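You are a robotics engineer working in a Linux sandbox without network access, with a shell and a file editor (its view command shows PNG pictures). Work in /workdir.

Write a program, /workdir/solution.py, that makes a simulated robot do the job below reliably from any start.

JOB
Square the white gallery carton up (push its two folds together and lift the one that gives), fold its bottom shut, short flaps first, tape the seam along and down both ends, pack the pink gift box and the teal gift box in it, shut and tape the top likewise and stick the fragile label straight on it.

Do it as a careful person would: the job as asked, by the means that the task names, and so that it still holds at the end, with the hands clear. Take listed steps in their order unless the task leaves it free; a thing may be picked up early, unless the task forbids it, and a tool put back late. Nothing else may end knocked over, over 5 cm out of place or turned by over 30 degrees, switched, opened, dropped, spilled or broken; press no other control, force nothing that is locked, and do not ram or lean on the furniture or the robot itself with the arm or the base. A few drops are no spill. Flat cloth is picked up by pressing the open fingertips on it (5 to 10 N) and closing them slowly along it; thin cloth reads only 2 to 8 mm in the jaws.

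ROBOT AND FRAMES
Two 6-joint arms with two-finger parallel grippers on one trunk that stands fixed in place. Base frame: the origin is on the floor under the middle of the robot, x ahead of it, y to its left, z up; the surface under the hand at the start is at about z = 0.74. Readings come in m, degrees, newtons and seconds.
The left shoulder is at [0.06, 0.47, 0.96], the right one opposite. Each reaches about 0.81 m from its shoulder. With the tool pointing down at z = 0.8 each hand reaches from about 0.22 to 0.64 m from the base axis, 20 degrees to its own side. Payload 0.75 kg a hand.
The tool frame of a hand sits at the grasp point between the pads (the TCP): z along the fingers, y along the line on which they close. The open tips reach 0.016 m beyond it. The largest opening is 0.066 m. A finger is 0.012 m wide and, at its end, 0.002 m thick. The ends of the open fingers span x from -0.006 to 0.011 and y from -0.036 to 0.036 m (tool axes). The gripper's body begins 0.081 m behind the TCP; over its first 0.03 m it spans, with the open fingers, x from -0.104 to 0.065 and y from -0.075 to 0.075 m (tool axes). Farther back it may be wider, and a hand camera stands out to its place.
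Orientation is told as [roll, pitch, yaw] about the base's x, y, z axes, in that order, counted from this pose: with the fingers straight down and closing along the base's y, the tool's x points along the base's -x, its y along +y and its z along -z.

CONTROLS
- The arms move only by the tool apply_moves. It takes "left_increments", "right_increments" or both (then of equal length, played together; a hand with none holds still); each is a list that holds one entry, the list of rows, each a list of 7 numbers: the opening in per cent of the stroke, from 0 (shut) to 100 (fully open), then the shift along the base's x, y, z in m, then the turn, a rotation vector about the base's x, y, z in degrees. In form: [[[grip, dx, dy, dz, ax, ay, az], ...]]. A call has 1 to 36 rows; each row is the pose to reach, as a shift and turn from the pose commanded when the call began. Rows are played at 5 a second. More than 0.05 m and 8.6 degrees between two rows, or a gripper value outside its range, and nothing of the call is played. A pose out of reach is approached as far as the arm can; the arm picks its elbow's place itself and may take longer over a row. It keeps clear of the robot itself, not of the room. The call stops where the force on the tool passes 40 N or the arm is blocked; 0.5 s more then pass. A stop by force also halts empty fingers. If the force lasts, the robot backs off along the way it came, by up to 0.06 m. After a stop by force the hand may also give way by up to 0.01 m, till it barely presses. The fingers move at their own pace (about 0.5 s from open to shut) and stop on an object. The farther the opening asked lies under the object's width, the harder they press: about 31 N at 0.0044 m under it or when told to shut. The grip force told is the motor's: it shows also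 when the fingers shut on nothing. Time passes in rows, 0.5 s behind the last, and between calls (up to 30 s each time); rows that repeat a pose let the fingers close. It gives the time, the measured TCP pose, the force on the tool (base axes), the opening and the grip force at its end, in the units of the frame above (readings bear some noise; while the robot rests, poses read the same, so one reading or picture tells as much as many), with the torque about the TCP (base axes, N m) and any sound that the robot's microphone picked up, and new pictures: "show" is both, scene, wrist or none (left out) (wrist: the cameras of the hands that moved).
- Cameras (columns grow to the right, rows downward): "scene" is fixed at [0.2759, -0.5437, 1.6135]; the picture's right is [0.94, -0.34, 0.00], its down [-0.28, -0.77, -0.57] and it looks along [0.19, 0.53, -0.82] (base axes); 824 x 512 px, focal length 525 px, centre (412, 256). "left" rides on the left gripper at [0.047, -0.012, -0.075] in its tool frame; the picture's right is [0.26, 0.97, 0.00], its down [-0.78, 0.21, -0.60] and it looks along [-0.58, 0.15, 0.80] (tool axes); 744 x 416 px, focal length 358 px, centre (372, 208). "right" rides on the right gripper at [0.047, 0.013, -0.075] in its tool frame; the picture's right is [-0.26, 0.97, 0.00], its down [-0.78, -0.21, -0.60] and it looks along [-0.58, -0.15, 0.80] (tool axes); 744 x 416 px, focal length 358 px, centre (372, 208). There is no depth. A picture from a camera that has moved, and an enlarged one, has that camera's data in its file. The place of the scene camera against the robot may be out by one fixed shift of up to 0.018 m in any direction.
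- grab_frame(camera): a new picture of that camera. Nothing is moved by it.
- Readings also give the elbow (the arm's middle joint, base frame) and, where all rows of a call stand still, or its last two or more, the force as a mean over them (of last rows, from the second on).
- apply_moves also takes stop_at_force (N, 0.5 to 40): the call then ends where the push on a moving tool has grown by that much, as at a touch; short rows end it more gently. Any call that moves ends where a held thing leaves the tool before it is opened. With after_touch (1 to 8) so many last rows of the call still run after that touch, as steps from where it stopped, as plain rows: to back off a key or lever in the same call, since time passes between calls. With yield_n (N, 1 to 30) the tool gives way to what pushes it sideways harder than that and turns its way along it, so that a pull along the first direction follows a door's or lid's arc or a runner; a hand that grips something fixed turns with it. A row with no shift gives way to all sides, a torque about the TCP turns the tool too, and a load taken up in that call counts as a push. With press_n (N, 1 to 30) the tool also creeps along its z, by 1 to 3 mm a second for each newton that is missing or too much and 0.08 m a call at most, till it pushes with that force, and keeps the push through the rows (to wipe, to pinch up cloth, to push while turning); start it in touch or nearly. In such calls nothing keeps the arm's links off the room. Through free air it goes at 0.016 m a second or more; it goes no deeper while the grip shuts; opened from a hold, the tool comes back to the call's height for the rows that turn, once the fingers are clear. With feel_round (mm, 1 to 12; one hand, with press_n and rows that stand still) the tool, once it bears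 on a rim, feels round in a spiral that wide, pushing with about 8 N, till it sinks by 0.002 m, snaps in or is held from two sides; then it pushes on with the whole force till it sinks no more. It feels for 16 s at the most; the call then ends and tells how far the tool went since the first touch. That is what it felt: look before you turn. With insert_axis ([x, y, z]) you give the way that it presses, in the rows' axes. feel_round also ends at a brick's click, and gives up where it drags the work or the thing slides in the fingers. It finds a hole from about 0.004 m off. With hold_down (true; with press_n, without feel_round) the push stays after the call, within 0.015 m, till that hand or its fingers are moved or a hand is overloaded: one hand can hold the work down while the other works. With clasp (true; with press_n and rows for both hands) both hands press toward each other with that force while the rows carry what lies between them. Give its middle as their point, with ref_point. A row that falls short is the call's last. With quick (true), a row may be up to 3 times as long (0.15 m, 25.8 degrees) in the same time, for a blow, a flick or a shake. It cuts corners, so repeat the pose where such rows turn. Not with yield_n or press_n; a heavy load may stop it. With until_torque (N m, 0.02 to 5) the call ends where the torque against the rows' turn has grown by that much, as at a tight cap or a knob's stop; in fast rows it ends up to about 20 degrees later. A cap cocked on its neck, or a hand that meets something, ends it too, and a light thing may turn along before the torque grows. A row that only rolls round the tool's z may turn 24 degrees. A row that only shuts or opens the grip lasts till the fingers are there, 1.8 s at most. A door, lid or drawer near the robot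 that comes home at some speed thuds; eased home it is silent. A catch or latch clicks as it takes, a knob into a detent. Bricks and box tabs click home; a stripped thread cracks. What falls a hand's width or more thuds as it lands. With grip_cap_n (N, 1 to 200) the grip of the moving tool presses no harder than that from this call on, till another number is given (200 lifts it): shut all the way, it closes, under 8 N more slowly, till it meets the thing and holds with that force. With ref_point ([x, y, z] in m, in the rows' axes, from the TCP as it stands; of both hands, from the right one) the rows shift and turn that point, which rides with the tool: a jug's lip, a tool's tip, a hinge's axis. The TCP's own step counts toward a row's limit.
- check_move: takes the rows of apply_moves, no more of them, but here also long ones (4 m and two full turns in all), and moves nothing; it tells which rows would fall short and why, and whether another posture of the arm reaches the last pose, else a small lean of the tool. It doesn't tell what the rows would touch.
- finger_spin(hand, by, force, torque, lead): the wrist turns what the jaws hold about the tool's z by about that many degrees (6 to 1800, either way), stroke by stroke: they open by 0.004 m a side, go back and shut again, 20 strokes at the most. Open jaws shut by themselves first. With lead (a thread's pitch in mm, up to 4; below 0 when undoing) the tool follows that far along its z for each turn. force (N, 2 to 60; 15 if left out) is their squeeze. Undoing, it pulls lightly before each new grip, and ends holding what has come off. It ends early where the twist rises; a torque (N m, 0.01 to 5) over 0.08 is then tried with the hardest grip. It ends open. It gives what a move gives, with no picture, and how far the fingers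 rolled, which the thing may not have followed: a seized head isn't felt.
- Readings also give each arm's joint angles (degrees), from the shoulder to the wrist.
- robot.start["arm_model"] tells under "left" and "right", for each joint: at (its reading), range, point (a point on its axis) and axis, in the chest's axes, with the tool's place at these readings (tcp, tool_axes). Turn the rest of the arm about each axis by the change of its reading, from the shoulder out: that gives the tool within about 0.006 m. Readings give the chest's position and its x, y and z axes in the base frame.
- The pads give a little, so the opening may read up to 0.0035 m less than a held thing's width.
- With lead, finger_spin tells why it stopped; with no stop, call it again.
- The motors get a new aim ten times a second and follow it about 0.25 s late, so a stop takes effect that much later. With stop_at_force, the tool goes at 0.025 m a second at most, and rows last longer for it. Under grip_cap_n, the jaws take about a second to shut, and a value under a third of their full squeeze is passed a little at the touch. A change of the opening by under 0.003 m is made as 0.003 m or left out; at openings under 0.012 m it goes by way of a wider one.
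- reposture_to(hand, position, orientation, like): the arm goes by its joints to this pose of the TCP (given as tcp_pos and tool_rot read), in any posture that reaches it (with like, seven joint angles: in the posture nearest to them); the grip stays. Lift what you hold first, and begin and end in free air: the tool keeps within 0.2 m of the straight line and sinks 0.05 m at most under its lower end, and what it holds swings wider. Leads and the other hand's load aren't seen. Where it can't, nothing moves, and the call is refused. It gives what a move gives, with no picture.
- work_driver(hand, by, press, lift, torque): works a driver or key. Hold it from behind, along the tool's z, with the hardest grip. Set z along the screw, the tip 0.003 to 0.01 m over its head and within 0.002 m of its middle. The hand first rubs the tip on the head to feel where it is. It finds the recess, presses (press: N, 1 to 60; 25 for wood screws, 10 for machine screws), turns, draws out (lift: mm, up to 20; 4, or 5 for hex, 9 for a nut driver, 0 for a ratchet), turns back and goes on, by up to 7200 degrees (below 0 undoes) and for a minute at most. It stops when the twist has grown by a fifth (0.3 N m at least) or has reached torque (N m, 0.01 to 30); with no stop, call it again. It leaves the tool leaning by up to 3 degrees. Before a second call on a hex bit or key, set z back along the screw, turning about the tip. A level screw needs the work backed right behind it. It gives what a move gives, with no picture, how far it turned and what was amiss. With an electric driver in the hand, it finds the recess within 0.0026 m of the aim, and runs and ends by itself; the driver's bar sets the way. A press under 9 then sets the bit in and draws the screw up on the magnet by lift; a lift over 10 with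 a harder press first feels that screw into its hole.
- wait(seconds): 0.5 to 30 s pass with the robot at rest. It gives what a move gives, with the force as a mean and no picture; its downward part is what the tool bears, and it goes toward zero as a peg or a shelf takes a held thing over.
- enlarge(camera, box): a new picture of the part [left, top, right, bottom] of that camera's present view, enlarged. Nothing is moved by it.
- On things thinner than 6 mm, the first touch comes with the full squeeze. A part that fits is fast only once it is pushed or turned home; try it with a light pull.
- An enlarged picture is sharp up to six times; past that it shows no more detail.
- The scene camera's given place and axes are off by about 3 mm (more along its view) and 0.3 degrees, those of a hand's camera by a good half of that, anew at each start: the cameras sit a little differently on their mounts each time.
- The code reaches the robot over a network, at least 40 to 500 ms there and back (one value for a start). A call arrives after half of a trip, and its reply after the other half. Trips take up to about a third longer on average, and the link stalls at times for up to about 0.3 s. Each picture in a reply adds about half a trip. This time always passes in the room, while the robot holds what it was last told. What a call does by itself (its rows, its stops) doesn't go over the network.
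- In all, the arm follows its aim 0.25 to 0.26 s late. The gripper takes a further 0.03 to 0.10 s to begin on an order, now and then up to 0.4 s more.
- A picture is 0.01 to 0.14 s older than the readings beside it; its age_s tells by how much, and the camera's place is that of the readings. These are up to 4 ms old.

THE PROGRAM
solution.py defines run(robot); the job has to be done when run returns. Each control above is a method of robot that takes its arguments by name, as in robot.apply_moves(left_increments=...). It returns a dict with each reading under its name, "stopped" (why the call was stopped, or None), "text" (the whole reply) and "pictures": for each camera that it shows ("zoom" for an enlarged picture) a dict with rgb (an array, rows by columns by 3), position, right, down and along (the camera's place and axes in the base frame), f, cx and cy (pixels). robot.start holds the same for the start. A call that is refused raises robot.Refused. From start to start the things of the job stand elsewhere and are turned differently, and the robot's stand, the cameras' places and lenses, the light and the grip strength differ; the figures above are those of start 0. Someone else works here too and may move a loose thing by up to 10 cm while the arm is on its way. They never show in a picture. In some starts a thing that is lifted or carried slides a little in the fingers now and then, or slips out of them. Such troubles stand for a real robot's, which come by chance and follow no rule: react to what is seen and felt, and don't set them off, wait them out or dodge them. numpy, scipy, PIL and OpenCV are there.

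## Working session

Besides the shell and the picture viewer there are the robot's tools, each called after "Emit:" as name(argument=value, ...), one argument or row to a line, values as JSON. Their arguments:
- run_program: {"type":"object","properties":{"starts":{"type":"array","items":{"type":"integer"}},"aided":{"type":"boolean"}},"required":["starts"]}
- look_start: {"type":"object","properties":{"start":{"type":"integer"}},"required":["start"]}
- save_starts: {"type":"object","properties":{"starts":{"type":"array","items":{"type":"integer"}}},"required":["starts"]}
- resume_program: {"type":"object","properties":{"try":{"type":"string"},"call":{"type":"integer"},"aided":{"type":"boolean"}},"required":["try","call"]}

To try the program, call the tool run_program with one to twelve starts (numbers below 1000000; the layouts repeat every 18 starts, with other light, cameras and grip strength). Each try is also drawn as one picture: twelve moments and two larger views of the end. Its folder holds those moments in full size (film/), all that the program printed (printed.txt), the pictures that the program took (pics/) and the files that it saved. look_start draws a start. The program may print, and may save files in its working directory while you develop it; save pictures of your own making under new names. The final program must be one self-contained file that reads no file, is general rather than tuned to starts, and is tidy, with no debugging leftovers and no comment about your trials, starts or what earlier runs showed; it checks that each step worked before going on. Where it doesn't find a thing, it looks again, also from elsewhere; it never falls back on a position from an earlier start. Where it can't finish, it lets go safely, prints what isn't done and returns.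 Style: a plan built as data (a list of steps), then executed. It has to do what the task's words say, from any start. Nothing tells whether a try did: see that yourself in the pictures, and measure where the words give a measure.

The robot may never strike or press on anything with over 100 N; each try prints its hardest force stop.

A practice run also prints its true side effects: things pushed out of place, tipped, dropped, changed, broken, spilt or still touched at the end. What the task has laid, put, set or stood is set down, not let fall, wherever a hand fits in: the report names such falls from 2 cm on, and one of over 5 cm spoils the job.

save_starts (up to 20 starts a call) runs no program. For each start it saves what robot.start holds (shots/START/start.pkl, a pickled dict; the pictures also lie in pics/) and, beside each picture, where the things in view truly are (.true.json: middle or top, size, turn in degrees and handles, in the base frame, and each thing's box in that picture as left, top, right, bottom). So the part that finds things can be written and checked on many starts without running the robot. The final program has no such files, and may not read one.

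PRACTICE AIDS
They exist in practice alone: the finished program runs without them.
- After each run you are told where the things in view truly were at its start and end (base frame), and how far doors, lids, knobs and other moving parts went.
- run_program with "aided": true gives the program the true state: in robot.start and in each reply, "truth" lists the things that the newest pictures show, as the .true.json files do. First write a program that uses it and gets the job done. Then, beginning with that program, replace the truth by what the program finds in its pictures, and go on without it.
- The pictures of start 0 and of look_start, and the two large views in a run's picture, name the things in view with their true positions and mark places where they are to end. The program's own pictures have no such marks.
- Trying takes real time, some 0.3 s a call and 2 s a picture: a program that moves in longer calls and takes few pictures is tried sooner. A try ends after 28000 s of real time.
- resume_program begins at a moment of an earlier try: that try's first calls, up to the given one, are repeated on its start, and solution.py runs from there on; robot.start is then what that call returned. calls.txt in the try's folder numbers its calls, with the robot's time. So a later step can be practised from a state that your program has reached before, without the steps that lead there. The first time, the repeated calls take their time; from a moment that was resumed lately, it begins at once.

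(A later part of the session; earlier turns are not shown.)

Emit:
run_program(
  starts=[111,113,114,115,117,108],
  aided=true,
)

```text
start 111: the program ran to its end; ended at 1884 s after 790 calls; force stops 0; side effects: none; picture: runs/132_start111/film.png
truly, at the start (base frame, m): white gallery carton middle [0.42, -0.02, 0.742], turned -90.0 degrees; pink gift box middle [0.307, 0.255, 0.757], turned -101.0 degrees; white gallery carton inside top [0.375, -0.02, 0.813], turned -90.0 degrees; teal gift box middle [0.438, 0.261, 0.757], turned -112.0 degrees; fragile label middle [0.54, 0.263, 0.815], turned -86.0 degrees; label feeder middle [0.566, 0.265, 0.777], turned -86.0 degrees; white gallery carton left bottom flap middle [0.338, 0.01, 0.748], turned to 0.0 degrees (shut 90.0, open 0.0); white gallery carton front bottom flap middle [0.334, -0.02, 0.742], turned to 0.0 degrees (shut 90.0, open 0.0); white gallery carton left wall middle [0.42, 0.01, 0.748], turned to 2.0 degrees (shut 90.0, open 0.0); white gallery carton back bottom flap middle [0.334, -0.16, 0.751], turned to 0.0 degrees (shut 90.0, open 0.0); white gallery carton right bottom flap middle [0.338, -0.19, 0.744], turned to -0.0 degrees (shut 90.0, open 0.0); white gallery carton back wall middle [0.42, -0.16, 0.751], turned to 178.0 degrees (shut 90.0, open 0.0); white gallery carton left top flap middle [0.502, 0.01, 0.748], turned to 0.0 degrees (shut 90.0, open 0.0); white gallery carton front top flap middle [0.506, -0.02, 0.742], turned to 0.0 degrees (shut 90.0, open 0.0); white gallery carton right wall middle [0.42, -0.19, 0.744], turned to 2.0 degrees (shut 90.0, open 0.0); white gallery carton back top flap middle [0.506, -0.16, 0.751], turned to 0.0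 degrees (shut 90.0, open 0.0)
truly, at the end (base frame, m): white gallery carton middle [0.475, -0.095, 0.792], turned -45.0 degrees; fragile label middle [0.448, -0.128, 0.845], turned -136.0 degrees; red tape gun middle [0.457, -0.44, 0.769], turned 0.0 degrees; label feeder middle [0.566, 0.265, 0.777], turned -86.0 degrees
truly, parts that move: white gallery carton left bottom flap turns from 90 (shut) to 0 (open) degrees: 0 at the start, -0.4 to 157.4 on the way, 89.7 at the end; white gallery carton front bottom flap turns from 90 (shut) to 0 (open) degrees: 0 at the start, -0.5 to 90.6 on the way, 90 at the end; white gallery carton left wall turns from 90 (shut) to 0 (open) degrees: 2 at the start, 2 to 135 on the way, 87.9 at the end; white gallery carton back bottom flap turns from 90 (shut) to 0 (open) degrees: 0 at the start, -0.7 to 90.5 on the way, 90 at the end; white gallery carton right bottom flap turns from 90 (shut) to 0 (open) degrees: -0 at the start, -0 to 158.1 on the way, 89.7 at the end; white gallery carton back wall turns from 90 (shut) to 0 (open) degrees: 178 at the start, 45 to 178 on the way, 92.1 at the end; white gallery carton left top flap turns from 90 (shut) to 0 (open) degrees: 0 at the start, 0 to 159.6 on the way, 93.4 at the end; white gallery carton front top flap turns from 90 (shut) to 0 (open) degrees: 0 at the start, -2.4 to 90.5 on the way, 90.4 at the end

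start 113: the program ran to its end; ended at 1940 s after 925 calls; force stops 0; side effects: none; picture: runs/132_start113/film.png
truly, at the start (base frame, m): white gallery carton middle [0.42, -0.12, 0.742], turned -90.0 degrees; pink gift box middle [0.33, 0.139, 0.757], turned -87.0 degrees; white gallery carton inside top [0.375, -0.12, 0.813], turned -90.0 degrees; teal gift box middle [0.414, 0.127, 0.757], turned -99.0 degrees; fragile label middle [0.522, 0.158, 0.815], turned -79.0 degrees; label feeder middle [0.548, 0.163, 0.777], turned -79.0 degrees; white gallery carton left bottom flap middle [0.338, -0.09, 0.748], turned to 0.0 degrees (shut 90.0, open 0.0); white gallery carton front bottom flap middle [0.334, -0.12, 0.742], turned to 0.0 degrees (shut 90.0, open 0.0); white gallery carton left wall middle [0.42, -0.09, 0.748], turned to 2.0 degrees (shut 90.0, open 0.0); white gallery carton back bottom flap middle [0.334, -0.26, 0.751], turned to 0.0 degrees (shut 90.0, open 0.0); white gallery carton right bottom flap middle [0.338, -0.29, 0.744], turned to -0.0 degrees (shut 90.0, open 0.0); white gallery carton back wall middle [0.42, -0.26, 0.751], turned to 178.0 degrees (shut 90.0, open 0.0); white gallery carton left top flap middle [0.502, -0.09, 0.748], turned to 0.0 degrees (shut 90.0, open 0.0); white gallery carton right wall middle [0.42, -0.29, 0.744], turned to 2.0 degrees (shut 90.0, open 0.0); white gallery carton front top flap middle [0.506, -0.12, 0.742], turned to 0.0 degrees (shut 90.0, open 0.0); white gallery carton back top flap middle [0.506, -0.26, 0.751], turned to 0.0 degrees (shut 90.0, open 0.0)
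truly, at the end (base frame, m): white gallery carton middle [0.479, -0.1, 0.792], turned -46.0 degrees; fragile label middle [0.452, -0.134, 0.845], turned -136.0 degrees; red tape gun middle [0.456, -0.506, 0.769], turned -1.0 degrees; label feeder middle [0.548, 0.163, 0.777], turned -79.0 degrees; white gallery carton back wall middle [0.38, -0.204, 0.792], turned to 92.8 degrees (shut 90.0, open 0.0)
truly, parts that move: white gallery carton left bottom flap turns from 90 (shut) to 0 (open) degrees: 0 at the start, 0 to 162 on the way, 89.7 at the end; white gallery carton front bottom flap turns from 90 (shut) to 0 (open) degrees: 0 at the start, -1.5 to 90.6 on the way, 90 at the end; white gallery carton left wall turns from 90 (shut) to 0 (open) degrees: 2 at the start, 2 to 135 on the way, 87.2 at the end; white gallery carton back bottom flap turns from 90 (shut) to 0 (open) degrees: 0 at the start, -1.5 to 90.4 on the way, 90 at the end; white gallery carton right bottom flap turns from 90 (shut) to 0 (open) degrees: -0 at the start, -0 to 156.9 on the way, 89.7 at the end; white gallery carton back wall turns from 90 (shut) to 0 (open) degrees: 178 at the start, 45 to 178 on the way, 92.8 at the end; white gallery carton left top flap turns from 90 (shut) to 0 (open) degrees: 0 at the start, 0 to 158.6 on the way, 95.8 at the end; white gallery carton right wall turns from 90 (shut) to 0 (open) degrees: 2 at the start, 2 to 135 on the way, 87.2 at the end

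start 114: the program ran to its end; ended at 1580 s after 742 calls; force stops 0; side effects: none; picture: runs/132_start114/film.png
truly, at the start (base frame, m): white gallery carton middle [0.47, -0.02, 0.742], turned -90.0 degrees; pink gift box middle [0.379, 0.22, 0.757], turned -93.0 degrees; white gallery carton inside top [0.425, -0.02, 0.813], turned -90.0 degrees; teal gift box middle [0.473, 0.229, 0.757], turned -105.0 degrees; fragile label middle [0.585, 0.26, 0.815], turned -93.0 degrees; white gallery carton front bottom flap middle [0.384, -0.02, 0.742], turned to 0.0 degrees (shut 90.0, open 0.0); white gallery carton left bottom flap middle [0.388, 0.01, 0.748], turned to 0.0 degrees (shut 90.0, open 0.0); white gallery carton back bottom flap middle [0.384, -0.16, 0.751], turned to 0.0 degrees (shut 90.0, open 0.0); white gallery carton right bottom flap middle [0.388, -0.19, 0.744], turned to -0.0 degrees (shut 90.0, open 0.0); white gallery carton left wall middle [0.47, 0.01, 0.748], turned to 2.0 degrees (shut 90.0, open 0.0); white gallery carton back wall middle [0.47, -0.16, 0.751], turned to 178.0 degrees (shut 90.0, open 0.0); white gallery carton right wall middle [0.47, -0.19, 0.744], turned to 2.0 degrees (shut 90.0, open 0.0); label feeder middle [0.611, 0.259, 0.777], turned -93.0 degrees; white gallery carton left top flap middle [0.552, 0.01, 0.748], turned to 0.0 degrees (shut 90.0, open 0.0); white gallery carton front top flap middle [0.556, -0.02, 0.742], turned to 0.0 degrees (shut 90.0, open 0.0); white gallery carton back top flap middle [0.556, -0.16, 0.751], turned to 0.0 degrees (shut 90.0, open 0.0)
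truly, at the end (base frame, m): white gallery carton middle [0.308, -0.264, 0.792], turned 139.0 degrees; fragile label middle [0.341, -0.231, 0.845], turned -132.0 degrees; red tape gun middle [0.454, -0.542, 0.769], turned 2.0 degrees; white gallery carton front top flap middle [0.332, -0.237, 0.843], turned to 90.5 degrees (shut 90.0, open 0.0); white gallery carton left top flap middle [0.403, -0.253, 0.835], turned to 97.3 degrees (shut 90.0, open 0.0); label feeder middle [0.611, 0.259, 0.777], turned -93.0 degrees; white gallery carton left wall middle [0.43, -0.275, 0.792], turned to 87.7 degrees (shut 90.0, open 0.0); white gallery carton left bottom flap middle [0.403, -0.253, 0.745], turned to 89.7 degrees (shut 90.0, open 0.0); white gallery carton back top flap middle [0.376, -0.179, 0.843], turned to 90.4 degrees (shut 90.0, open 0.0)
truly, parts that move: white gallery carton front bottom flap turns from 90 (shut) to 0 (open) degrees: 0 at the start, -1.5 to 90.6 on the way, 90 at the end; white gallery carton left bottom flap turns from 90 (shut) to 0 (open) degrees: 0 at the start, 0 to 160.7 on the way, 89.7 at the end; white gallery carton back bottom flap turns from 90 (shut) to 0 (open) degrees: 0 at the start, -1.5 to 90.4 on the way, 90 at the end; white gallery carton right bottom flap turns from 90 (shut) to 0 (open) degrees: -0 at the start, -0 to 158.3 on the way, 89.7 at the end; white gallery carton left wall turns from 90 (shut) to 0 (open) degrees: 2 at the start, 2 to 135 on the way, 87.7 at the end; white gallery carton back wall turns from 90 (shut) to 0 (open) degrees: 178 at the start, 45 to 178 on the way, 92.3 at the end; white gallery carton right wall turns from 90 (shut) to 0 (open) degrees: 2 at the start, 2 to 135 on the way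, 87.7 at the end; white gallery carton left top flap turns from 90 (shut) to 0 (open) degrees: 0 at the start, 0 to 161.4 on the way, 97.3 at the end
solution.py:2760: UserWarning: Optimal rotation is not uniquely or poorly defined for the given sets of vectors.
  A,B=np.array(A),np.array(B); R=Rotation.align_vectors(B-B.mean(0),A-A.mean(0))[0].as_matrix()

start 115: the program ran to its end; ended at 1341 s after 695 calls; force stops 0; side effects: none; picture: runs/132_start115/film.png
truly, at the start (base frame, m): white gallery carton middle [0.42, -0.02, 0.742], turned -90.0 degrees; pink gift box middle [0.302, 0.265, 0.757], turned -81.0 degrees; white gallery carton inside top [0.375, -0.02, 0.813], turned -90.0 degrees; teal gift box middle [0.408, 0.231, 0.757], turned -88.0 degrees; fragile label middle [0.542, 0.253, 0.815], turned -86.0 degrees; white gallery carton left bottom flap middle [0.338, 0.01, 0.748], turned to 0.0 degrees (shut 90.0, open 0.0); white gallery carton front bottom flap middle [0.334, -0.02, 0.742], turned to 0.0 degrees (shut 90.0, open 0.0); white gallery carton left wall middle [0.42, 0.01, 0.748], turned to 2.0 degrees (shut 90.0, open 0.0); white gallery carton back bottom flap middle [0.334, -0.16, 0.751], turned to 0.0 degrees (shut 90.0, open 0.0); white gallery carton back wall middle [0.42, -0.16, 0.751], turned to 178.0 degrees (shut 90.0, open 0.0); white gallery carton right bottom flap middle [0.338, -0.19, 0.744], turned to -0.0 degrees (shut 90.0, open 0.0); white gallery carton left top flap middle [0.502, 0.01, 0.748], turned to 0.0 degrees (shut 90.0, open 0.0); white gallery carton front top flap middle [0.506, -0.02, 0.742], turned to 0.0 degrees (shut 90.0, open 0.0); white gallery carton back top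 flap middle [0.506, -0.16, 0.751], turned to 0.0 degrees (shut 90.0, open 0.0); label feeder middle [0.568, 0.254, 0.777], turned -86.0 degrees
truly, at the end (base frame, m): white gallery carton middle [0.49, -0.099, 0.792], turned -50.0 degrees; fragile label middle [0.463, -0.128, 0.845], turned -139.0 degrees; red tape gun middle [0.449, -0.44, 0.769], turned 21.0 degrees; white gallery carton back wall middle [0.383, -0.196, 0.792], turned to 92.3 degrees (shut 90.0, open 0.0); white gallery carton back top flap middle [0.41, -0.173, 0.843], turned to 90.3 degrees (shut 90.0, open 0.0); white gallery carton right wall middle [0.502, -0.226, 0.792], turned to 87.7 degrees (shut 90.0, open 0.0); white gallery carton front top flap middle [0.462, -0.122, 0.843], turned to 90.3 degrees (shut 90.0, open 0.0); white gallery carton left top flap middle [0.395, -0.096, 0.838], turned to 91.2 degrees (shut 90.0, open 0.0); white gallery carton left wall middle [0.371, -0.07, 0.792], turned to 87.7 degrees (shut 90.0, open 0.0)
truly, parts that move: white gallery carton left bottom flap turns from 90 (shut) to 0 (open) degrees: 0 at the start, -0.1 to 157.2 on the way, 89.7 at the end; white gallery carton front bottom flap turns from 90 (shut) to 0 (open) degrees: 0 at the start, -1.5 to 90.5 on the way, 90 at the end; white gallery carton left wall turns from 90 (shut) to 0 (open) degrees: 2 at the start, 2 to 135 on the way, 87.7 at the end; white gallery carton back bottom flap turns from 90 (shut) to 0 (open) degrees: 0 at the start, -0.4 to 90.4 on the way, 90 at the end; white gallery carton back wall turns from 90 (shut) to 0 (open) degrees: 178 at the start, 45 to 178 on the way, 92.3 at the end; white gallery carton right bottom flap turns from 90 (shut) to 0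 (open) degrees: -0 at the start, -0 to 156.6 on the way, 89.7 at the end; white gallery carton left top flap turns from 90 (shut) to 0 (open) degrees: 0 at the start, 0 to 153.9 on the way, 91.2 at the end; white gallery carton front top flap turns from 90 (shut) to 0 (open) degrees: 0 at the start, -2.3 to 90.4 on the way, 90.3 at the end

start 117: the program ran to its end; ended at 1542 s after 788 calls; force stops 0; side effects: none; picture: runs/132_start117/film.png
truly, at the start (base frame, m): white gallery carton middle [0.47, -0.12, 0.742], turned -90.0 degrees; pink gift box middle [0.38, 0.121, 0.757], turned -83.0 degrees; white gallery carton inside top [0.425, -0.12, 0.813], turned -90.0 degrees; teal gift box middle [0.477, 0.134, 0.757], turned -87.0 degrees; fragile label middle [0.584, 0.148, 0.815], turned -88.0 degrees; white gallery carton left bottom flap middle [0.388, -0.09, 0.748], turned to 0.0 degrees (shut 90.0, open 0.0); white gallery carton front bottom flap middle [0.384, -0.12, 0.742], turned to 0.0 degrees (shut 90.0, open 0.0); white gallery carton back bottom flap middle [0.384, -0.26, 0.751], turned to 0.0 degrees (shut 90.0, open 0.0); white gallery carton left wall middle [0.47, -0.09, 0.748], turned to 2.0 degrees (shut 90.0, open 0.0); white gallery carton right bottom flap middle [0.388, -0.29, 0.744], turned to -0.0 degrees (shut 90.0, open 0.0); white gallery carton back wall middle [0.47, -0.26, 0.751], turned to 178.0 degrees (shut 90.0, open 0.0); label feeder middle [0.61, 0.15, 0.777], turned -88.0 degrees; white gallery carton left top flap middle [0.552, -0.09, 0.748], turned to 0.0 degrees (shut 90.0, open 0.0); white gallery carton right wall middle [0.47, -0.29, 0.744], turned to 2.0 degrees (shut 90.0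, open 0.0); white gallery carton front top flap middle [0.556, -0.12, 0.742], turned to 0.0 degrees (shut 90.0, open 0.0)
truly, at the end (base frame, m): white gallery carton middle [0.476, -0.099, 0.792], turned -44.0 degrees; fragile label middle [0.451, -0.131, 0.845], turned -134.0 degrees; red tape gun middle [0.509, -0.555, 0.769], turned 11.0 degrees; white gallery carton back wall middle [0.379, -0.204, 0.792], turned to 91.6 degrees (shut 90.0, open 0.0); white gallery carton back top flap middle [0.403, -0.179, 0.843], turned to 90.3 degrees (shut 90.0, open 0.0); white gallery carton right top flap middle [0.474, -0.198, 0.839], turned to 91.0 degrees (shut 90.0, open 0.0); white gallery carton right wall middle [0.5, -0.223, 0.792], turned to 88.4 degrees (shut 90.0, open 0.0); white gallery carton front top flap middle [0.451, -0.124, 0.843], turned to 90.4 degrees (shut 90.0, open 0.0); white gallery carton left top flap middle [0.38, -0.105, 0.838], turned to 92.4 degrees (shut 90.0, open 0.0); label feeder middle [0.61, 0.15, 0.777], turned -88.0 degrees
truly, parts that move: white gallery carton left bottom flap turns from 90 (shut) to 0 (open) degrees: 0 at the start, 0 to 159.4 on the way, 89.7 at the end; white gallery carton front bottom flap turns from 90 (shut) to 0 (open) degrees: 0 at the start, -1.5 to 90.7 on the way, 90 at the end; white gallery carton back bottom flap turns from 90 (shut) to 0 (open) degrees: 0 at the start, -1.5 to 90.6 on the way, 90 at the end; white gallery carton left wall turns from 90 (shut) to 0 (open) degrees: 2 at the start, 2 to 135 on the way, 88.4 at the end; white gallery carton right bottom flap turns from 90 (shut) to 0 (open) degrees: -0 at the start, -0.1 to 158.7 on the way, 89.7 at the end; white gallery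 carton back wall turns from 90 (shut) to 0 (open) degrees: 178 at the start, 45 to 178 on the way, 91.6 at the end; white gallery carton left top flap turns from 90 (shut) to 0 (open) degrees: 0 at the start, 0 to 157.2 on the way, 92.4 at the end; white gallery carton right wall turns from 90 (shut) to 0 (open) degrees: 2 at the start, 2 to 135 on the way, 88.4 at the end

start 108: the program ran to its end; ended at 1461 s after 702 calls; force stops 0; side effects: none; picture: runs/132_start108/film.png
truly, at the start (base frame, m): white gallery carton middle [0.47, -0.123, 0.742], turned -90.0 degrees; pink gift box middle [0.365, 0.158, 0.757], turned -86.0 degrees; white gallery carton inside top [0.426, -0.123, 0.813], turned -90.0 degrees; teal gift box middle [0.498, 0.142, 0.757], turned -96.0 degrees; fragile label middle [0.591, 0.168, 0.815], turned -96.0 degrees; white gallery carton left bottom flap middle [0.388, -0.093, 0.748], turned to 0.0 degrees (shut 90.0, open 0.0); white gallery carton front bottom flap middle [0.384, -0.123, 0.742], turned to 0.0 degrees (shut 90.0, open 0.0); white gallery carton left wall middle [0.47, -0.093, 0.748], turned to 2.0 degrees (shut 90.0, open 0.0); white gallery carton back bottom flap middle [0.383, -0.263, 0.751], turned to 0.0 degrees (shut 90.0, open 0.0); label feeder middle [0.617, 0.165, 0.777], turned -96.0 degrees; white gallery carton right bottom flap middle [0.387, -0.293, 0.744], turned to -0.0 degrees (shut 90.0, open 0.0); white gallery carton back wall middle [0.47, -0.263, 0.751], turned to 178.0 degrees (shut 90.0, open 0.0); white gallery carton left top flap middle [0.553, -0.093, 0.748], turned to 0.0 degrees (shut 90.0, open 0.0); white gallery carton right wall middle [0.47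, -0.293, 0.744], turned to 2.0 degrees (shut 90.0, open 0.0); white gallery carton front top flap middle [0.557, -0.124, 0.742], turned to 0.0 degrees (shut 90.0, open 0.0)
truly, at the end (base frame, m): white gallery carton middle [0.476, -0.098, 0.792], turned -46.0 degrees; fragile label middle [0.447, -0.132, 0.845], turned -137.0 degrees; red tape gun middle [0.501, -0.537, 0.769], turned 10.0 degrees; white gallery carton back wall middle [0.376, -0.201, 0.792], turned to 92.2 degrees (shut 90.0, open 0.0); white gallery carton back top flap middle [0.402, -0.176, 0.843], turned to 90.3 degrees (shut 90.0, open 0.0); white gallery carton right top flap middle [0.471, -0.198, 0.838], turned to 91.2 degrees (shut 90.0, open 0.0); white gallery carton right wall middle [0.496, -0.223, 0.792], turned to 87.8 degrees (shut 90.0, open 0.0); white gallery carton front top flap middle [0.45, -0.123, 0.843], turned to 90.5 degrees (shut 90.0, open 0.0); white gallery carton left top flap middle [0.381, -0.101, 0.836], turned to 94.5 degrees (shut 90.0, open 0.0); label feeder middle [0.617, 0.165, 0.777], turned -96.0 degrees
truly, parts that move: white gallery carton left bottom flap turns from 90 (shut) to 0 (open) degrees: 0 at the start, 0 to 160.3 on the way, 89.7 at the end; white gallery carton front bottom flap turns from 90 (shut) to 0 (open) degrees: 0 at the start, -1.4 to 90.6 on the way, 90 at the end; white gallery carton left wall turns from 90 (shut) to 0 (open) degrees: 2 at the start, 2 to 135 on the way, 87.8 at the end; white gallery carton back bottom flap turns from 90 (shut) to 0 (open) degrees: 0 at the start, -1.5 to 90.5 on the way, 90 at the end; white gallery carton right bottom flap turns from 90 (shut) to 0 (open) degrees: -0 at the start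, -0 to 159.3 on the way, 89.7 at the end; white gallery carton back wall turns from 90 (shut) to 0 (open) degrees: 178 at the start, 45 to 178 on the way, 92.2 at the end; white gallery carton left top flap turns from 90 (shut) to 0 (open) degrees: 0 at the start, 0 to 157.8 on the way, 94.5 at the end; white gallery carton right wall turns from 90 (shut) to 0 (open) degrees: 2 at the start, 2 to 135 on the way, 87.8 at the end
```

```bash
cd /workdir && dev/sum 132 132 22
```

```text
#### 132_start108 0@1,56 1@56,63 2@63,87,120,140 3@141,157 4@158,173,194 5@198,221 6@222,308 7@318,346,365 8@366,387,414 9@420,442,469 10@475,493 11@494,517 12@521,553 13@554,644 14@654 15@658,687 16@687,699
  held 405 [-2 -1 -1] [-0.7 -2.1 -0.3] T[ 440 -278  957] yaw-154.0 tilt0 d[ 0  0 -2] dyaw-0.7 
  held 460 [-2 -1 -3] [-1.  -2.  -0.9] T[ 441 -278  958] yaw26.0 tilt0 d[ 0  0 -2] dyaw-0.2 
  see 689 feeder 1v b0.71 s0.14 T[ 447 -132  845] yaw-137.0 tilt1 d[139 299 -30] dyaw41.4
   unsure 689 1v b0.00 s0.38
  see 701 feeder 1v b0.71 s0.14 T[ 447 -132  845] yaw-137.0 tilt1 d[139 299 -30] dyaw41.4
   unsure 701 1v b0.00 s0.28
finished 1459.3
#### 132_start111 0@1,52 1@52,60 2@60,82,113,134 3@135,151 4@152,169,189 5@193,217 6@218,316,411 7@421,450,467 8@468,487,516 9@522,538,569 10@575,591 11@592,617 12@621,649 13@650,735 14@746 15@750,775 16@775,787
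  search 59 gun T[ 463 -438  769] yaw0.0 tilt0 d[-10  -8   0] dyaw-0.8
  STOP 182 stopped in row 32 (right hand): the held thing left the tool; the commanded pose is now the measured one
  held 506 [ 3  1 -2] [ 0.1 -0.8 -1.2] T[ 443 -264  957] yaw27.0 tilt1 d[-1 -4 -1] dyaw-0.1 
  held 559 [7 0 5] [-0.7 -2.7 -1.3] T[ 444 -263  958] yaw28.0 tilt1 d[ 4 -4 -8] dyaw-0.9 
  STOP 610 stopped in row 32 (left hand): the held thing left the tool; the commanded pose is now the measured one
  see 777 feeder 1v b0.77 s0.14 T[ 448 -128  845] yaw-136.0 tilt0 d[ 91 384 -30] dyaw-40.6
   unsure 777 1v b0.00 s0.41
  see 789 feeder 1v b0.77 s0.14 T[ 448 -128  845] yaw-136.0 tilt0 d[ 91 384 -30] dyaw-40.6
   unsure 789 1v b0.00 s0.40
finished 1881.0
#### 132_start113 0@1,56 1@56,63 2@63,89,111,133,168,189 3@190,206 4@207,224,245 5@249,273 6@274,367,492 7@502,531,550 8@551,573,602 9@608,630,659 10@665,682 11@683,706 12@710,742 13@743,861 14@872 15@876,907 16@907,920
  search 64 pink g T[330 139 757] yaw-87.0 tilt0 d[-10   2   0] dyaw0.2
  search 65 teal g T[414 127 757] yaw-99.0 tilt0 d[-10   3   0] dyaw-0.2
  search 66 feeder T[522 158 815] yaw-79.0 tilt0 d[-12   4   0] dyaw0.3
  see 380 gun 1v b1.00 s0.30 T[ 457 -545  769] yaw-2.0 tilt0 d[ -7 -32   0] dyaw0.5
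  repose refused 425 right [-17.  11. 100. -79.  10. -48.]
  see 579 pink g 2v b1.00 s0.20 T[418 -54 757] yaw-54.0 tilt0 d[-10   5   0] dyaw-0.0
  held 593 [2 1 3] [-0.8 -3.6 -0.1] T[ 447 -276  956] yaw-153.0 tilt0 d[-4  8 -6] dyaw-1.4 
  held 652 [ 0  0 -1] [-0.7 -1.5  0. ] T[ 446 -276  960] yaw26.0 tilt0 d[-6  6 -4] dyaw0.0 
  see 747 gun 1v b1.00 s0.30 T[ 457 -547  769] yaw-1.0 tilt0 d[ -7 -32   0] dyaw-0.2
  repose refused 791 right [-13.   1.  98. -90.  10. -43.]
  see 879 feeder 1v b1.00 s0.13 T[522 158 815] yaw-79.0 tilt0 d[-12   4   0] dyaw0.3
  see 884 feeder 2v b0.96 s0.13 T[522 158 815] yaw-79.0 tilt0 d[-12   4   0] dyaw0.3
  see 909 feeder 1v b0.83 s0.14 T[ 452 -134  845] yaw-136.0 tilt0 d[ 58 296 -30] dyaw-32.8
   unsure 909 1v b0.00 s0.44
  see 910 label 1v b1.00 s0.31 T[ 452 -134  845] yaw-136.0 tilt0 d[-11   3   2] dyaw0.9
  see 922 feeder 1v b0.83 s0.14 T[ 452 -134  845] yaw-136.0 tilt0 d[ 58 296 -30] dyaw-32.9
   unsure 922 1v b0.00 s0.41
  see 923 label 1v b1.00 s0.31 T[ 452 -134  845] yaw-136.0 tilt0 d[-11   3   2] dyaw0.8
finished 1937.7
#### 132_start114 0@1,60 1@60,67 2@67,89,124,144 3@145,161 4@162,177,197 5@201,225 6@226,337 7@347,375,392 8@393,412,441 9@447,469,499 10@505,522 11@523,546 12@550,574,594,613 13@614,693 14@704 15@708,739 16@739,739,739,739,739
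  see 229 gun 1v b1.00 s0.26 T[ 503 -453  769] yaw10.0 tilt0 d[  7 -35   0] dyaw-0.1
  held 434 [ 4 -1  0] [ 0.1 -0.1 -0.8] T[ 439 -273  958] yaw-153.0 tilt0 d[ 4  1 -3] dyaw-0.1 
  held 489 [-3  0  0] [-0.   4.1 -1.1] T[ 439 -275  957] yaw26.0 tilt3 d[ 4  1 -3] dyaw0.8 
  see 548 carton 1v b1.00 s0.10 T[ 304 -163  793] psi60 up1.00 sk2 [98,0,86,1] [90,90,90,90] | d[117  17   1] r[ 0  0 73] sk0 [-5,-1,7,1] [7,0,8,0]
  see 741 feeder 1v b0.75 s0.17 T[ 341 -231  845] yaw-132.0 tilt0 d[243 489 -30] dyaw38.8
   unsure 741 1v b0.00 s0.39
press the label down: the left hand has no posture for dabbing the label
   at 742 ['approach:2839', 'approach:803', 'choose:783']
press the label down: the left hand has no posture for dabbing the label
   at 742 ['approach:2839', 'approach:803', 'choose:783']
press the label down: the left hand has no posture for dabbing the label
   at 742 ['approach:2839', 'approach:803', 'choose:783']
press the label down: the left hand has no posture for dabbing the label
   at 742 ['approach:2839', 'approach:803', 'choose:783']
FAILED
#### 132_start115 0@1,56 1@56,88 2@88,109,140,157 3@158,179 4@179,194,213 5@216,241 6@241,324 7@334,361,377 8@377,399,426 9@431,449,475 10@480,494 11@494,515 12@518,547 13@547,638 14@648 15@648,676 16@680,690
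   unsure 66 1v b0.45 s0.20
  see 66 pink g 1v b0.45 s0.20 T[302 265 757] yaw-81.0 tilt0 d[ 34 -28   0] dyaw0.9
  search 88 feeder T[542 253 815] yaw-86.0 tilt0 d[-10   0   0] dyaw-0.4
  held 418 [3 0 2] [0.3 0.6 0.1] T[ 447 -272  953] yaw-155.0 tilt1 d[-7  3 -1] dyaw-0.1 
  held 465 [ 2  0 -2] [ 0.3  0.3 -0.5] T[ 447 -273  958] yaw-155.0 tilt1 d[-7  3 -1] dyaw0.2 
  STOP 508 stopped in row 32 (left hand): the held thing left the tool; the commanded pose is now the measured one
  see 652 feeder 1v b1.00 s0.26 T[542 253 815] yaw-86.0 tilt0 d[-10  -1   0] dyaw-0.2
  see 657 feeder 2v b1.00 s0.14 T[542 253 815] yaw-86.0 tilt0 d[-10  -1   0] dyaw-0.5
  see 679 feeder 1v b1.00 s0.29 T[ 463 -128  846] yaw-139.0 tilt2 d[ 69 380 -31] dyaw-37.2
   unsure 679 1v b0.00 s1.00
  see 681 label 1v b1.00 s0.60 T[ 463 -128  846] yaw-139.0 tilt2 d[-11   5   1] dyaw-0.3
  see 693 feeder 1v b1.00 s0.28 T[ 463 -128  845] yaw-139.0 tilt0 d[ 69 380 -30] dyaw-37.1
   unsure 693 1v b0.00 s1.00
  see 695 label 1v b1.00 s0.60 T[ 463 -128  845] yaw-139.0 tilt0 d[-12   6   2] dyaw-0.4
finished 1340.7
#### 132_start117 0@1,58 1@58,65 2@65,91,113,135,169,190 3@191,209 4@210,226,246 5@250,274 6@275,366 7@376,409,428 8@429,450,471,500 9@506,528,557 10@563,581 11@582,606 12@610,638 13@639,731 14@741 15@741,773 16@773,785
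  STOP 465 stopped in row 5 (right hand): the held thing left the tool; the commanded pose is now the measured one
pack the pink gift box: stopped in row 5 (right hand): the held thing left the tool; the commanded pose is now the measured one
   at 466 ['put_in:2511', 'go:1541', 'move:514', 'play:490']
  held 490 [ 2 -1  1] [ 0.2 -2.5 -0.3] T[ 441 -275  956] yaw-154.0 tilt0 d[ 0  5 -3] dyaw-0.3 
  held 549 [-1  1  1] [-0.1  2.9  0.3] T[ 439 -275  958] yaw25.0 tilt0 d[ 1  5 -5] dyaw0.4 
  STOP 599 stopped in row 32 (left hand): the held thing left the tool; the commanded pose is now the measured one
  see 775 feeder 1v b0.82 s0.13 T[ 451 -131  846] yaw-134.0 tilt2 d[128 281 -31] dyaw-43.5
   unsure 775 1v b0.00 s0.44
  see 787 feeder 1v b0.82 s0.13 T[ 451 -131  845] yaw-134.0 tilt0 d[128 281 -30] dyaw-43.5
   unsure 787 1v b0.00 s0.40
finished 1540.7
```

```bash
cd /workdir && awk '/^== 11 /{f=1} f' runs/132_start114/log.txt | cut -c1-190 | grep -v "^  gun \|heard" | head -70; echo; grep -n "gun" runs/132_start114/log.txt | cut -c1-150 | head -12
```

```text
== 11 fold the short flaps of the top @524 t1107.8
  see 525 carton 1v b0.99 s0.10 T[ 420 -150  793] psi132 up1.00 sk2 [0,1,13,0] [90,90,90,90] | d[ 2 -1  1] r[0 0 0] sk0 [1,-2,0,2] [7,0,8,-1]
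   526 r folding_a_short_flap ['right', 90]
   528 l folding_a_short_flap ['left', 90]
  see 532 carton 3v b0.91 s0.07 T[ 420 -150  793] psi132 up1.00 sk2 [0,1,13,0] [90,90,90,90] | d[ 2 -1  1] r[-1  0  0] sk1 [1,-2,1,1] [7,0,8,0]
== 11 fold the short flaps of the top @546 t1159.2
  see 548 carton 1v b1.00 s0.10 T[ 304 -163  793] psi60 up1.00 sk2 [98,0,86,1] [90,90,90,90] | d[117  17   1] r[ 0  0 73] sk0 [-5,-1,7,1] [7,0,8,0]
  see 552 carton 2v b0.97 s0.05 T[ 418 -145  792] psi133 up1.00 sk2 [86,1,98,0] [90,90,90,90] | d[ 2 -2  1] r[0 0 0] sk0 [2,1,3,0] [7,0,8,0]
  fold 552 T[ 418 -145  792] psi133 up1.00 sk2 [86,1,98,0] [90,90,90,90] | d[ 2 -2  1] r[0 0 0] sk0 [2,1,3,0] [7,0,8,0]
== 12 fold the long flaps of the top @552 t1167.1
  see 553 carton 1v b1.00 s0.10 T[ 418 -145  792] psi133 up1.00 sk2 [86,1,98,0] [90,90,90,90] | d[ 3 -1  1] r[0 0 0] sk0 [6,-2,-4,2] [7,0,8,0]
  fold 553 T[ 418 -145  792] psi133 up1.00 sk2 [86,1,98,0] [90,90,90,90] | d[ 3 -1  1] r[0 0 0] sk0 [6,-2,-4,2] [7,0,8,0]
   555 r folding_a_long_flap ['right', (90, 40)]
   557 l folding_a_long_flap ['left', (-90, 55)]
  see 561 carton 3v b1.00 s0.09 T[ 418 -145  792] psi133 up1.00 sk2 [86,1,98,0] [90,90,90,90] | d[ 3 -2  2] r[-1  0 -1] sk1 [4,-2,-4,1] [7,0,8,0]
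== 12 fold the long flaps of the top @574 t1217.2
  see 576 carton 1v b0.80 s0.12 T[ 390 -178  792] psi138 up1.00 sk2 [86,42,97,6] [90,90,90,90] | d[ 3 -1  1] r[0 0 0] sk0 [7,0,-5,34] [7,0,8,0]
  fold 576 T[ 390 -178  792] psi138 up1.00 sk2 [86,42,97,6] [90,90,90,90] | d[ 3 -1  1] r[0 0 0] sk0 [6,0,-5,1] [7,0,8,0]
   577 r folding_a_long_flap ['right', (90, 20)]
   578 l folding_a_long_flap ['left', (-90, 55)]
  see 582 carton 3v b0.99 s0.09 T[ 390 -178  792] psi138 up1.00 sk2 [86,42,97,6] [90,90,90,90] | d[ 3 -2  2] r[-1  0 -1] sk1 [2,1,0,0] [7,0,8,0]
== 12 fold the long flaps of the top @594 t1264.6
  see 596 carton 1v b0.79 s0.11 T[ 362 -211  792] psi143 up1.00 sk2 [86,45,97,6] [90,90,90,90] | d[3 0 1] r[0 0 0] sk0 [9,0,-7,32] [7,0,8,0]
  fold 596 T[ 362 -211  792] psi143 up1.00 sk2 [86,45,97,6] [90,90,90,90] | d[3 0 1] r[0 0 0] sk0 [7,0,-7,1] [7,0,8,0]
   597 r folding_a_long_flap ['right', (90, 20)]
   598 l folding_a_long_flap ['left', (180, 55)]
  see 602 carton 3v b0.92 s0.10 T[ 362 -211  792] psi143 up1.00 sk2 [86,45,97,6] [90,90,90,90] | d[ 3 -1  1] r[0 0 0] sk0 [2,1,1,0] [7,0,8,0]
== 12 fold the long flaps of the top @613 t1312.2
  see 615 carton 1v b1.00 s0.10 T[ 362 -214  792] psi142 up1.00 sk2 [88,48,97,37] [90,90,90,90] | d[3 0 1] r[0 0 0] sk0 [6,1,-11,1] [7,0,8,0]
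  fold 615 T[ 362 -214  792] psi142 up1.00 sk2 [88,48,97,37] [90,90,90,90] | d[3 0 1] r[0 0 0] sk0 [6,1,-13,1] [7,0,8,0]
== 13 tape the top @615 t1314.3
   616 r taking_the_gun [0, 19]
  see 617 gun 1v b0.91 s0.15 T[ 461 -544  769] yaw1.0 tilt0 d[ 0 -1  0] dyaw0.0
   626 l holding_the_flaps [0, 45]
  see 629 carton 2v b0.97 s0.07 T[ 362 -214  792] psi141 up1.00 sk2 [88,48,97,37] [90,90,90,90] | d[ 3 -1  1] r[0 0 0] sk0 [6,0,-16,1] [7,0,8,0]
  see 635 carton 2v b0.93 s0.09 T[ 362 -214  792] psi141 up1.00 sk2 [91,90,97,90] [90,90,90,90] | d[ 3 -1  3] r[ 0 -1 -1] sk0 [3,-1,-16,0] [7,0,8,0]
   636 r starting_the_strip [-49]
== near wall @667 t1421.2
   671 l steadying_the_carton [0.05, -0.045, 130, 50, 180]
   689 r laying_the_gun [0, 19]
== 13 tape the top @693 t1495.1
  see 695 carton 1v b0.97 s0.12 T[ 362 -214  792] psi142 up1.00 sk2 [92,90,97,90] [90,90,90,90] | d[3 0 3] r[ 1 -1  0] sk0 [2,-1,-16,0] [7,0,8,0]
== 14 put the gun back @704 t1521.8
  see 708 gun 1v b1.00 s0.06 T[ 454 -542  769] yaw2.0 tilt0 d[ 2 -1  0] dyaw0.1
== 15 lay the label on @708 t1526.3
  see 710 carton 1v b0.94 s0.12 T[ 362 -214  792] psi142 up1.00 sk2 [92,90,97,90] [90,90,90,90] | d[3 0 3] r[ 1 -1  0] sk0 [2,-1,-16,0] [7,0,8,0]
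  see 711 feeder 1v b1.00 s0.15 T[585 260 815] yaw-93.0 tilt0 d[-1 -2  0] dyaw-0.2
   715 l taking_the_label [-10, 80, -90]
  see 718 feeder 2v b0.97 s0.14 T[585 260 815] yaw-93.0 tilt0 d[-1 -2  0] dyaw-0.2
   727 l laying_the_label [-10, -90]
  see 729 carton 2v b0.99 s0.11 T[ 362 -214  792] psi141 up1.00 sk2 [92,90,97,90] [90,90,90,90] | d[3 0 2] r[ 0 -1  0] sk0 [-2,0,-7,0] [0,0,0,0]
== 15 lay the label on @739 t1577.5
  see 740 carton 1v b1.00 s0.12 T[ 354 -208  792] psi139 up1.00 sk2 [91,90,97,90] [90,90,90,90] | d[3 0 2] r[-1  0  0] sk0 [-1,-1,-7,0] [0,0,0,0]
  see 741 feeder 1v b0.75 s0.17 T[ 341 -231  845] yaw-132.0 tilt0 d[243 489 -30] dyaw38.8
   unsure 741 1v b0.00 s0.39
  see 742 label 1v b1.00 s0.31 T[ 341 -231  845] yaw-132.0 tilt0 d[1 0 2] dyaw0.2
== 16 press the label down @742 t1577.5
press the label down: the left hand has no posture for dabbing the label
   at 742 ['approach:2839', 'approach:803', 'choose:783']
== 16 press the label down @742 t1577.5
press the label down: the left hand has no posture for dabbing the label
   at 742 ['approach:2839', 'approach:803', 'choose:783']
== 16 press the label down @742 t1577.5
press the label down: the left hand has no posture for dabbing the label
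   at 742 ['approach:2839', 'approach:803', 'choose:783']
== 16 press the label down @742 t1577.5
press the label down: the left hand has no posture for dabbing the label
   at 742 ['approach:2839', 'approach:803', 'choose:783']
== 16 press the label down @742 t1577.5
FAILED

4:  see 66 gun 1v b1.00 s0.05 T[ 503 -453  769] yaw10.0 tilt0 d[ 2 -2  0] dyaw-0.1
5:  search 66 gun T[ 503 -453  769] yaw10.0 tilt0 d[ 2 -2  0] dyaw-0.1
56:   228 r taking_the_gun [7, 19]
57:  see 229 gun 1v b1.00 s0.26 T[ 503 -453  769] yaw10.0 tilt0 d[  7 -35   0] dyaw-0.1
58:   230 r righting_the_gun [25, 180, 0, -50, 360]
59:  see 232 gun 1v b1.00 s0.07 T[ 503 -453  769] yaw10.0 tilt0 d[ 2 -1  0] dyaw-0.4
60:   233 r righting_the_gun [0, 0, 0, 50, 360]
61:  see 234 gun 1v b1.00 s0.07 T[ 503 -453  769] yaw10.0 tilt0 d[ 3 -1  0] dyaw-0.3
62:   249 r taking_the_gun [0, 19]
63:  see 251 gun 1v b0.94 s0.16 T[ 464 -541  769] yaw0.0 tilt0 d[ 0 -1  0] dyaw0.2
68:  gun 271 [-49 -17 -10] [0.4 2.7 1.3] [-1 -1  0] 
69:  gun 273 [-49 -17 -10] [0.7 2.9 1.3] [-1 -2  1] 
```

```bash
cd /workdir && awk '/^== 6 /{f=1} /^== 7 /{f=0} f' runs/132_start113/log.txt | cut -c1-170 | head -70
```

```text
== 6 tape the bottom @275 t582.6
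   276 r taking_the_gun [7, 19]
  see 277 gun 1v b0.92 s0.16 T[ 462 -505  769] yaw-2.0 tilt0 d[-8  3  0] dyaw0.1
   289 l holding_the_flaps [0, 45]
  see 292 carton 2v b0.94 s0.08 T[ 437 -150  861] psi136 up1.00 sk-3 [93,47,98,42] [0,2,0,-1] | d[-8  4  1] r[-1  0  0] sk1 [5,0,0,33] [0,1,1,1]
  see 299 carton 2v b0.96 s0.09 T[ 438 -149  861] psi136 up1.00 sk-3 [93,90,98,90] [0,1,0,0] | d[-9  3  1] r[0 0 0] sk0 [5,0,0,0] [0,1,1,0]
   300 r starting_the_strip [-40]
  gun 302 [-47 -18  -6] [-0.8  1.2 -0.5] [-8  4  0] 
  gun 304 [-48 -18  -7] [-0.8  0.6 -0.6] [-9  4 -1] 
  TEXT 309 ['heard: rip']
  TEXT 310 ['heard: rip']
  TEXT 312 ['heard: rip']
  gun 318 [-50 -17  -7] [-1.6 -0.  -1.1] [-10   4  -2] 
  TEXT 323 ['heard: rip']
  TEXT 327 ['heard: rip, rip']
  TEXT 328 ['heard: rip']
  TEXT 329 ['heard: rip']
  TEXT 332 ['heard: rip']
  TEXT 333 ['heard: rip, rip']
  TEXT 334 ['heard: rip']
== near wall @335 t695.8
   339 l steadying_the_carton [0.05, -0.045, 130, 50, 180]
  gun 343 [-47 -16  -6] [-1.   0.3  1.2] [-10   4  -1] 
  TEXT 350 ['heard: rip']
  TEXT 357 ['heard: rip']
  TEXT 358 ['heard: snap']
   363 r laying_the_gun [7, 10]
== 6 tape the bottom @367 t779.8
  see 368 carton 1v b0.99 s0.12 T[ 441 -152  861] psi138 up1.00 sk-3 [93,90,98,90] [0,1,0,0] | d[-8  4  1] r[-1  1  0] sk0 [5,0,0,0] [0,1,1,0]
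   378 r taking_the_gun [7, 10]
  see 380 gun 1v b1.00 s0.30 T[ 457 -545  769] yaw-2.0 tilt0 d[ -7 -32   0] dyaw0.5
   381 r righting_the_gun [25, 180, 0, -25, 360]
  see 383 gun 1v b0.99 s0.07 T[ 457 -545  769] yaw-2.0 tilt0 d[-8  4  0] dyaw0.2
   384 r righting_the_gun [0, 0, 0, 25, 0]
  see 386 gun 1v b1.00 s0.07 T[ 457 -545  769] yaw-2.0 tilt0 d[-8  4  0] dyaw0.3
   403 r taking_the_gun [7, 35]
  see 405 gun 1v b0.96 s0.16 T[ 471 -543  769] yaw0.0 tilt0 d[-8  4  0] dyaw-0.0
   416 l holding_the_flaps [0, 45]
  see 419 carton 2v b0.96 s0.09 T[ 441 -152  861] psi138 up1.00 sk-3 [93,90,98,90] [0,1,0,0] | d[-8  4  1] r[-1  1  0] sk0 [5,0,0,0] [0,1,1,0]
  see 424 carton 2v b0.95 s0.10 T[ 441 -152  861] psi138 up1.00 sk-3 [93,90,98,90] [0,1,0,0] | d[-8  4  1] r[-1  1  0] sk0 [5,0,0,-1] [0,1,1,0]
  repose refused 425 right [-17.  11. 100. -79.  10. -48.]
   427 r starting_the_strip [-37]
  gun 429 [-46 -18  -7] [-0.7  1.4 -0.2] [-7  3  0] 
  gun 431 [-46 -18  -8] [-0.6  1.1 -0.3] [-8  3  0] 
  TEXT 436 ['heard: rip']
  TEXT 437 ['heard: rip']
  TEXT 438 ['heard: rip']
  gun 444 [-47 -17  -7] [-0.4  0.2 -1.1] [-9  3 -1] 
  TEXT 450 ['heard: rip']
  TEXT 452 ['heard: rip']
  TEXT 453 ['heard: rip']
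  TEXT 456 ['heard: rip, rip']
  TEXT 457 ['heard: rip']
  TEXT 458 ['heard: rip']
== near wall @460 t977.3
   464 l steadying_the_carton [0.05, -0.045, 120, 50, 180]
  gun 468 [-46 -16  -6] [-1.3 -0.1  1.4] [-9  3 -2] 
  TEXT 474 ['heard: rip']
  TEXT 479 ['heard: rip']
  TEXT 480 ['heard: rip']
  TEXT 481 ['heard: rip']
  TEXT 484 ['heard: snap']
   488 r laying_the_gun [7, 10]
== 6 tape the bottom @492 t1063.0
  see 493 carton 1v b1.00 s0.12 T[ 448 -156  861] psi140 up1.00 sk-3 [93,90,98,91] [0,0,0,0] | d[-9  2  1] r[-1  1  0] sk1 [5,0,-1,-1] [0,2,1,0]
```

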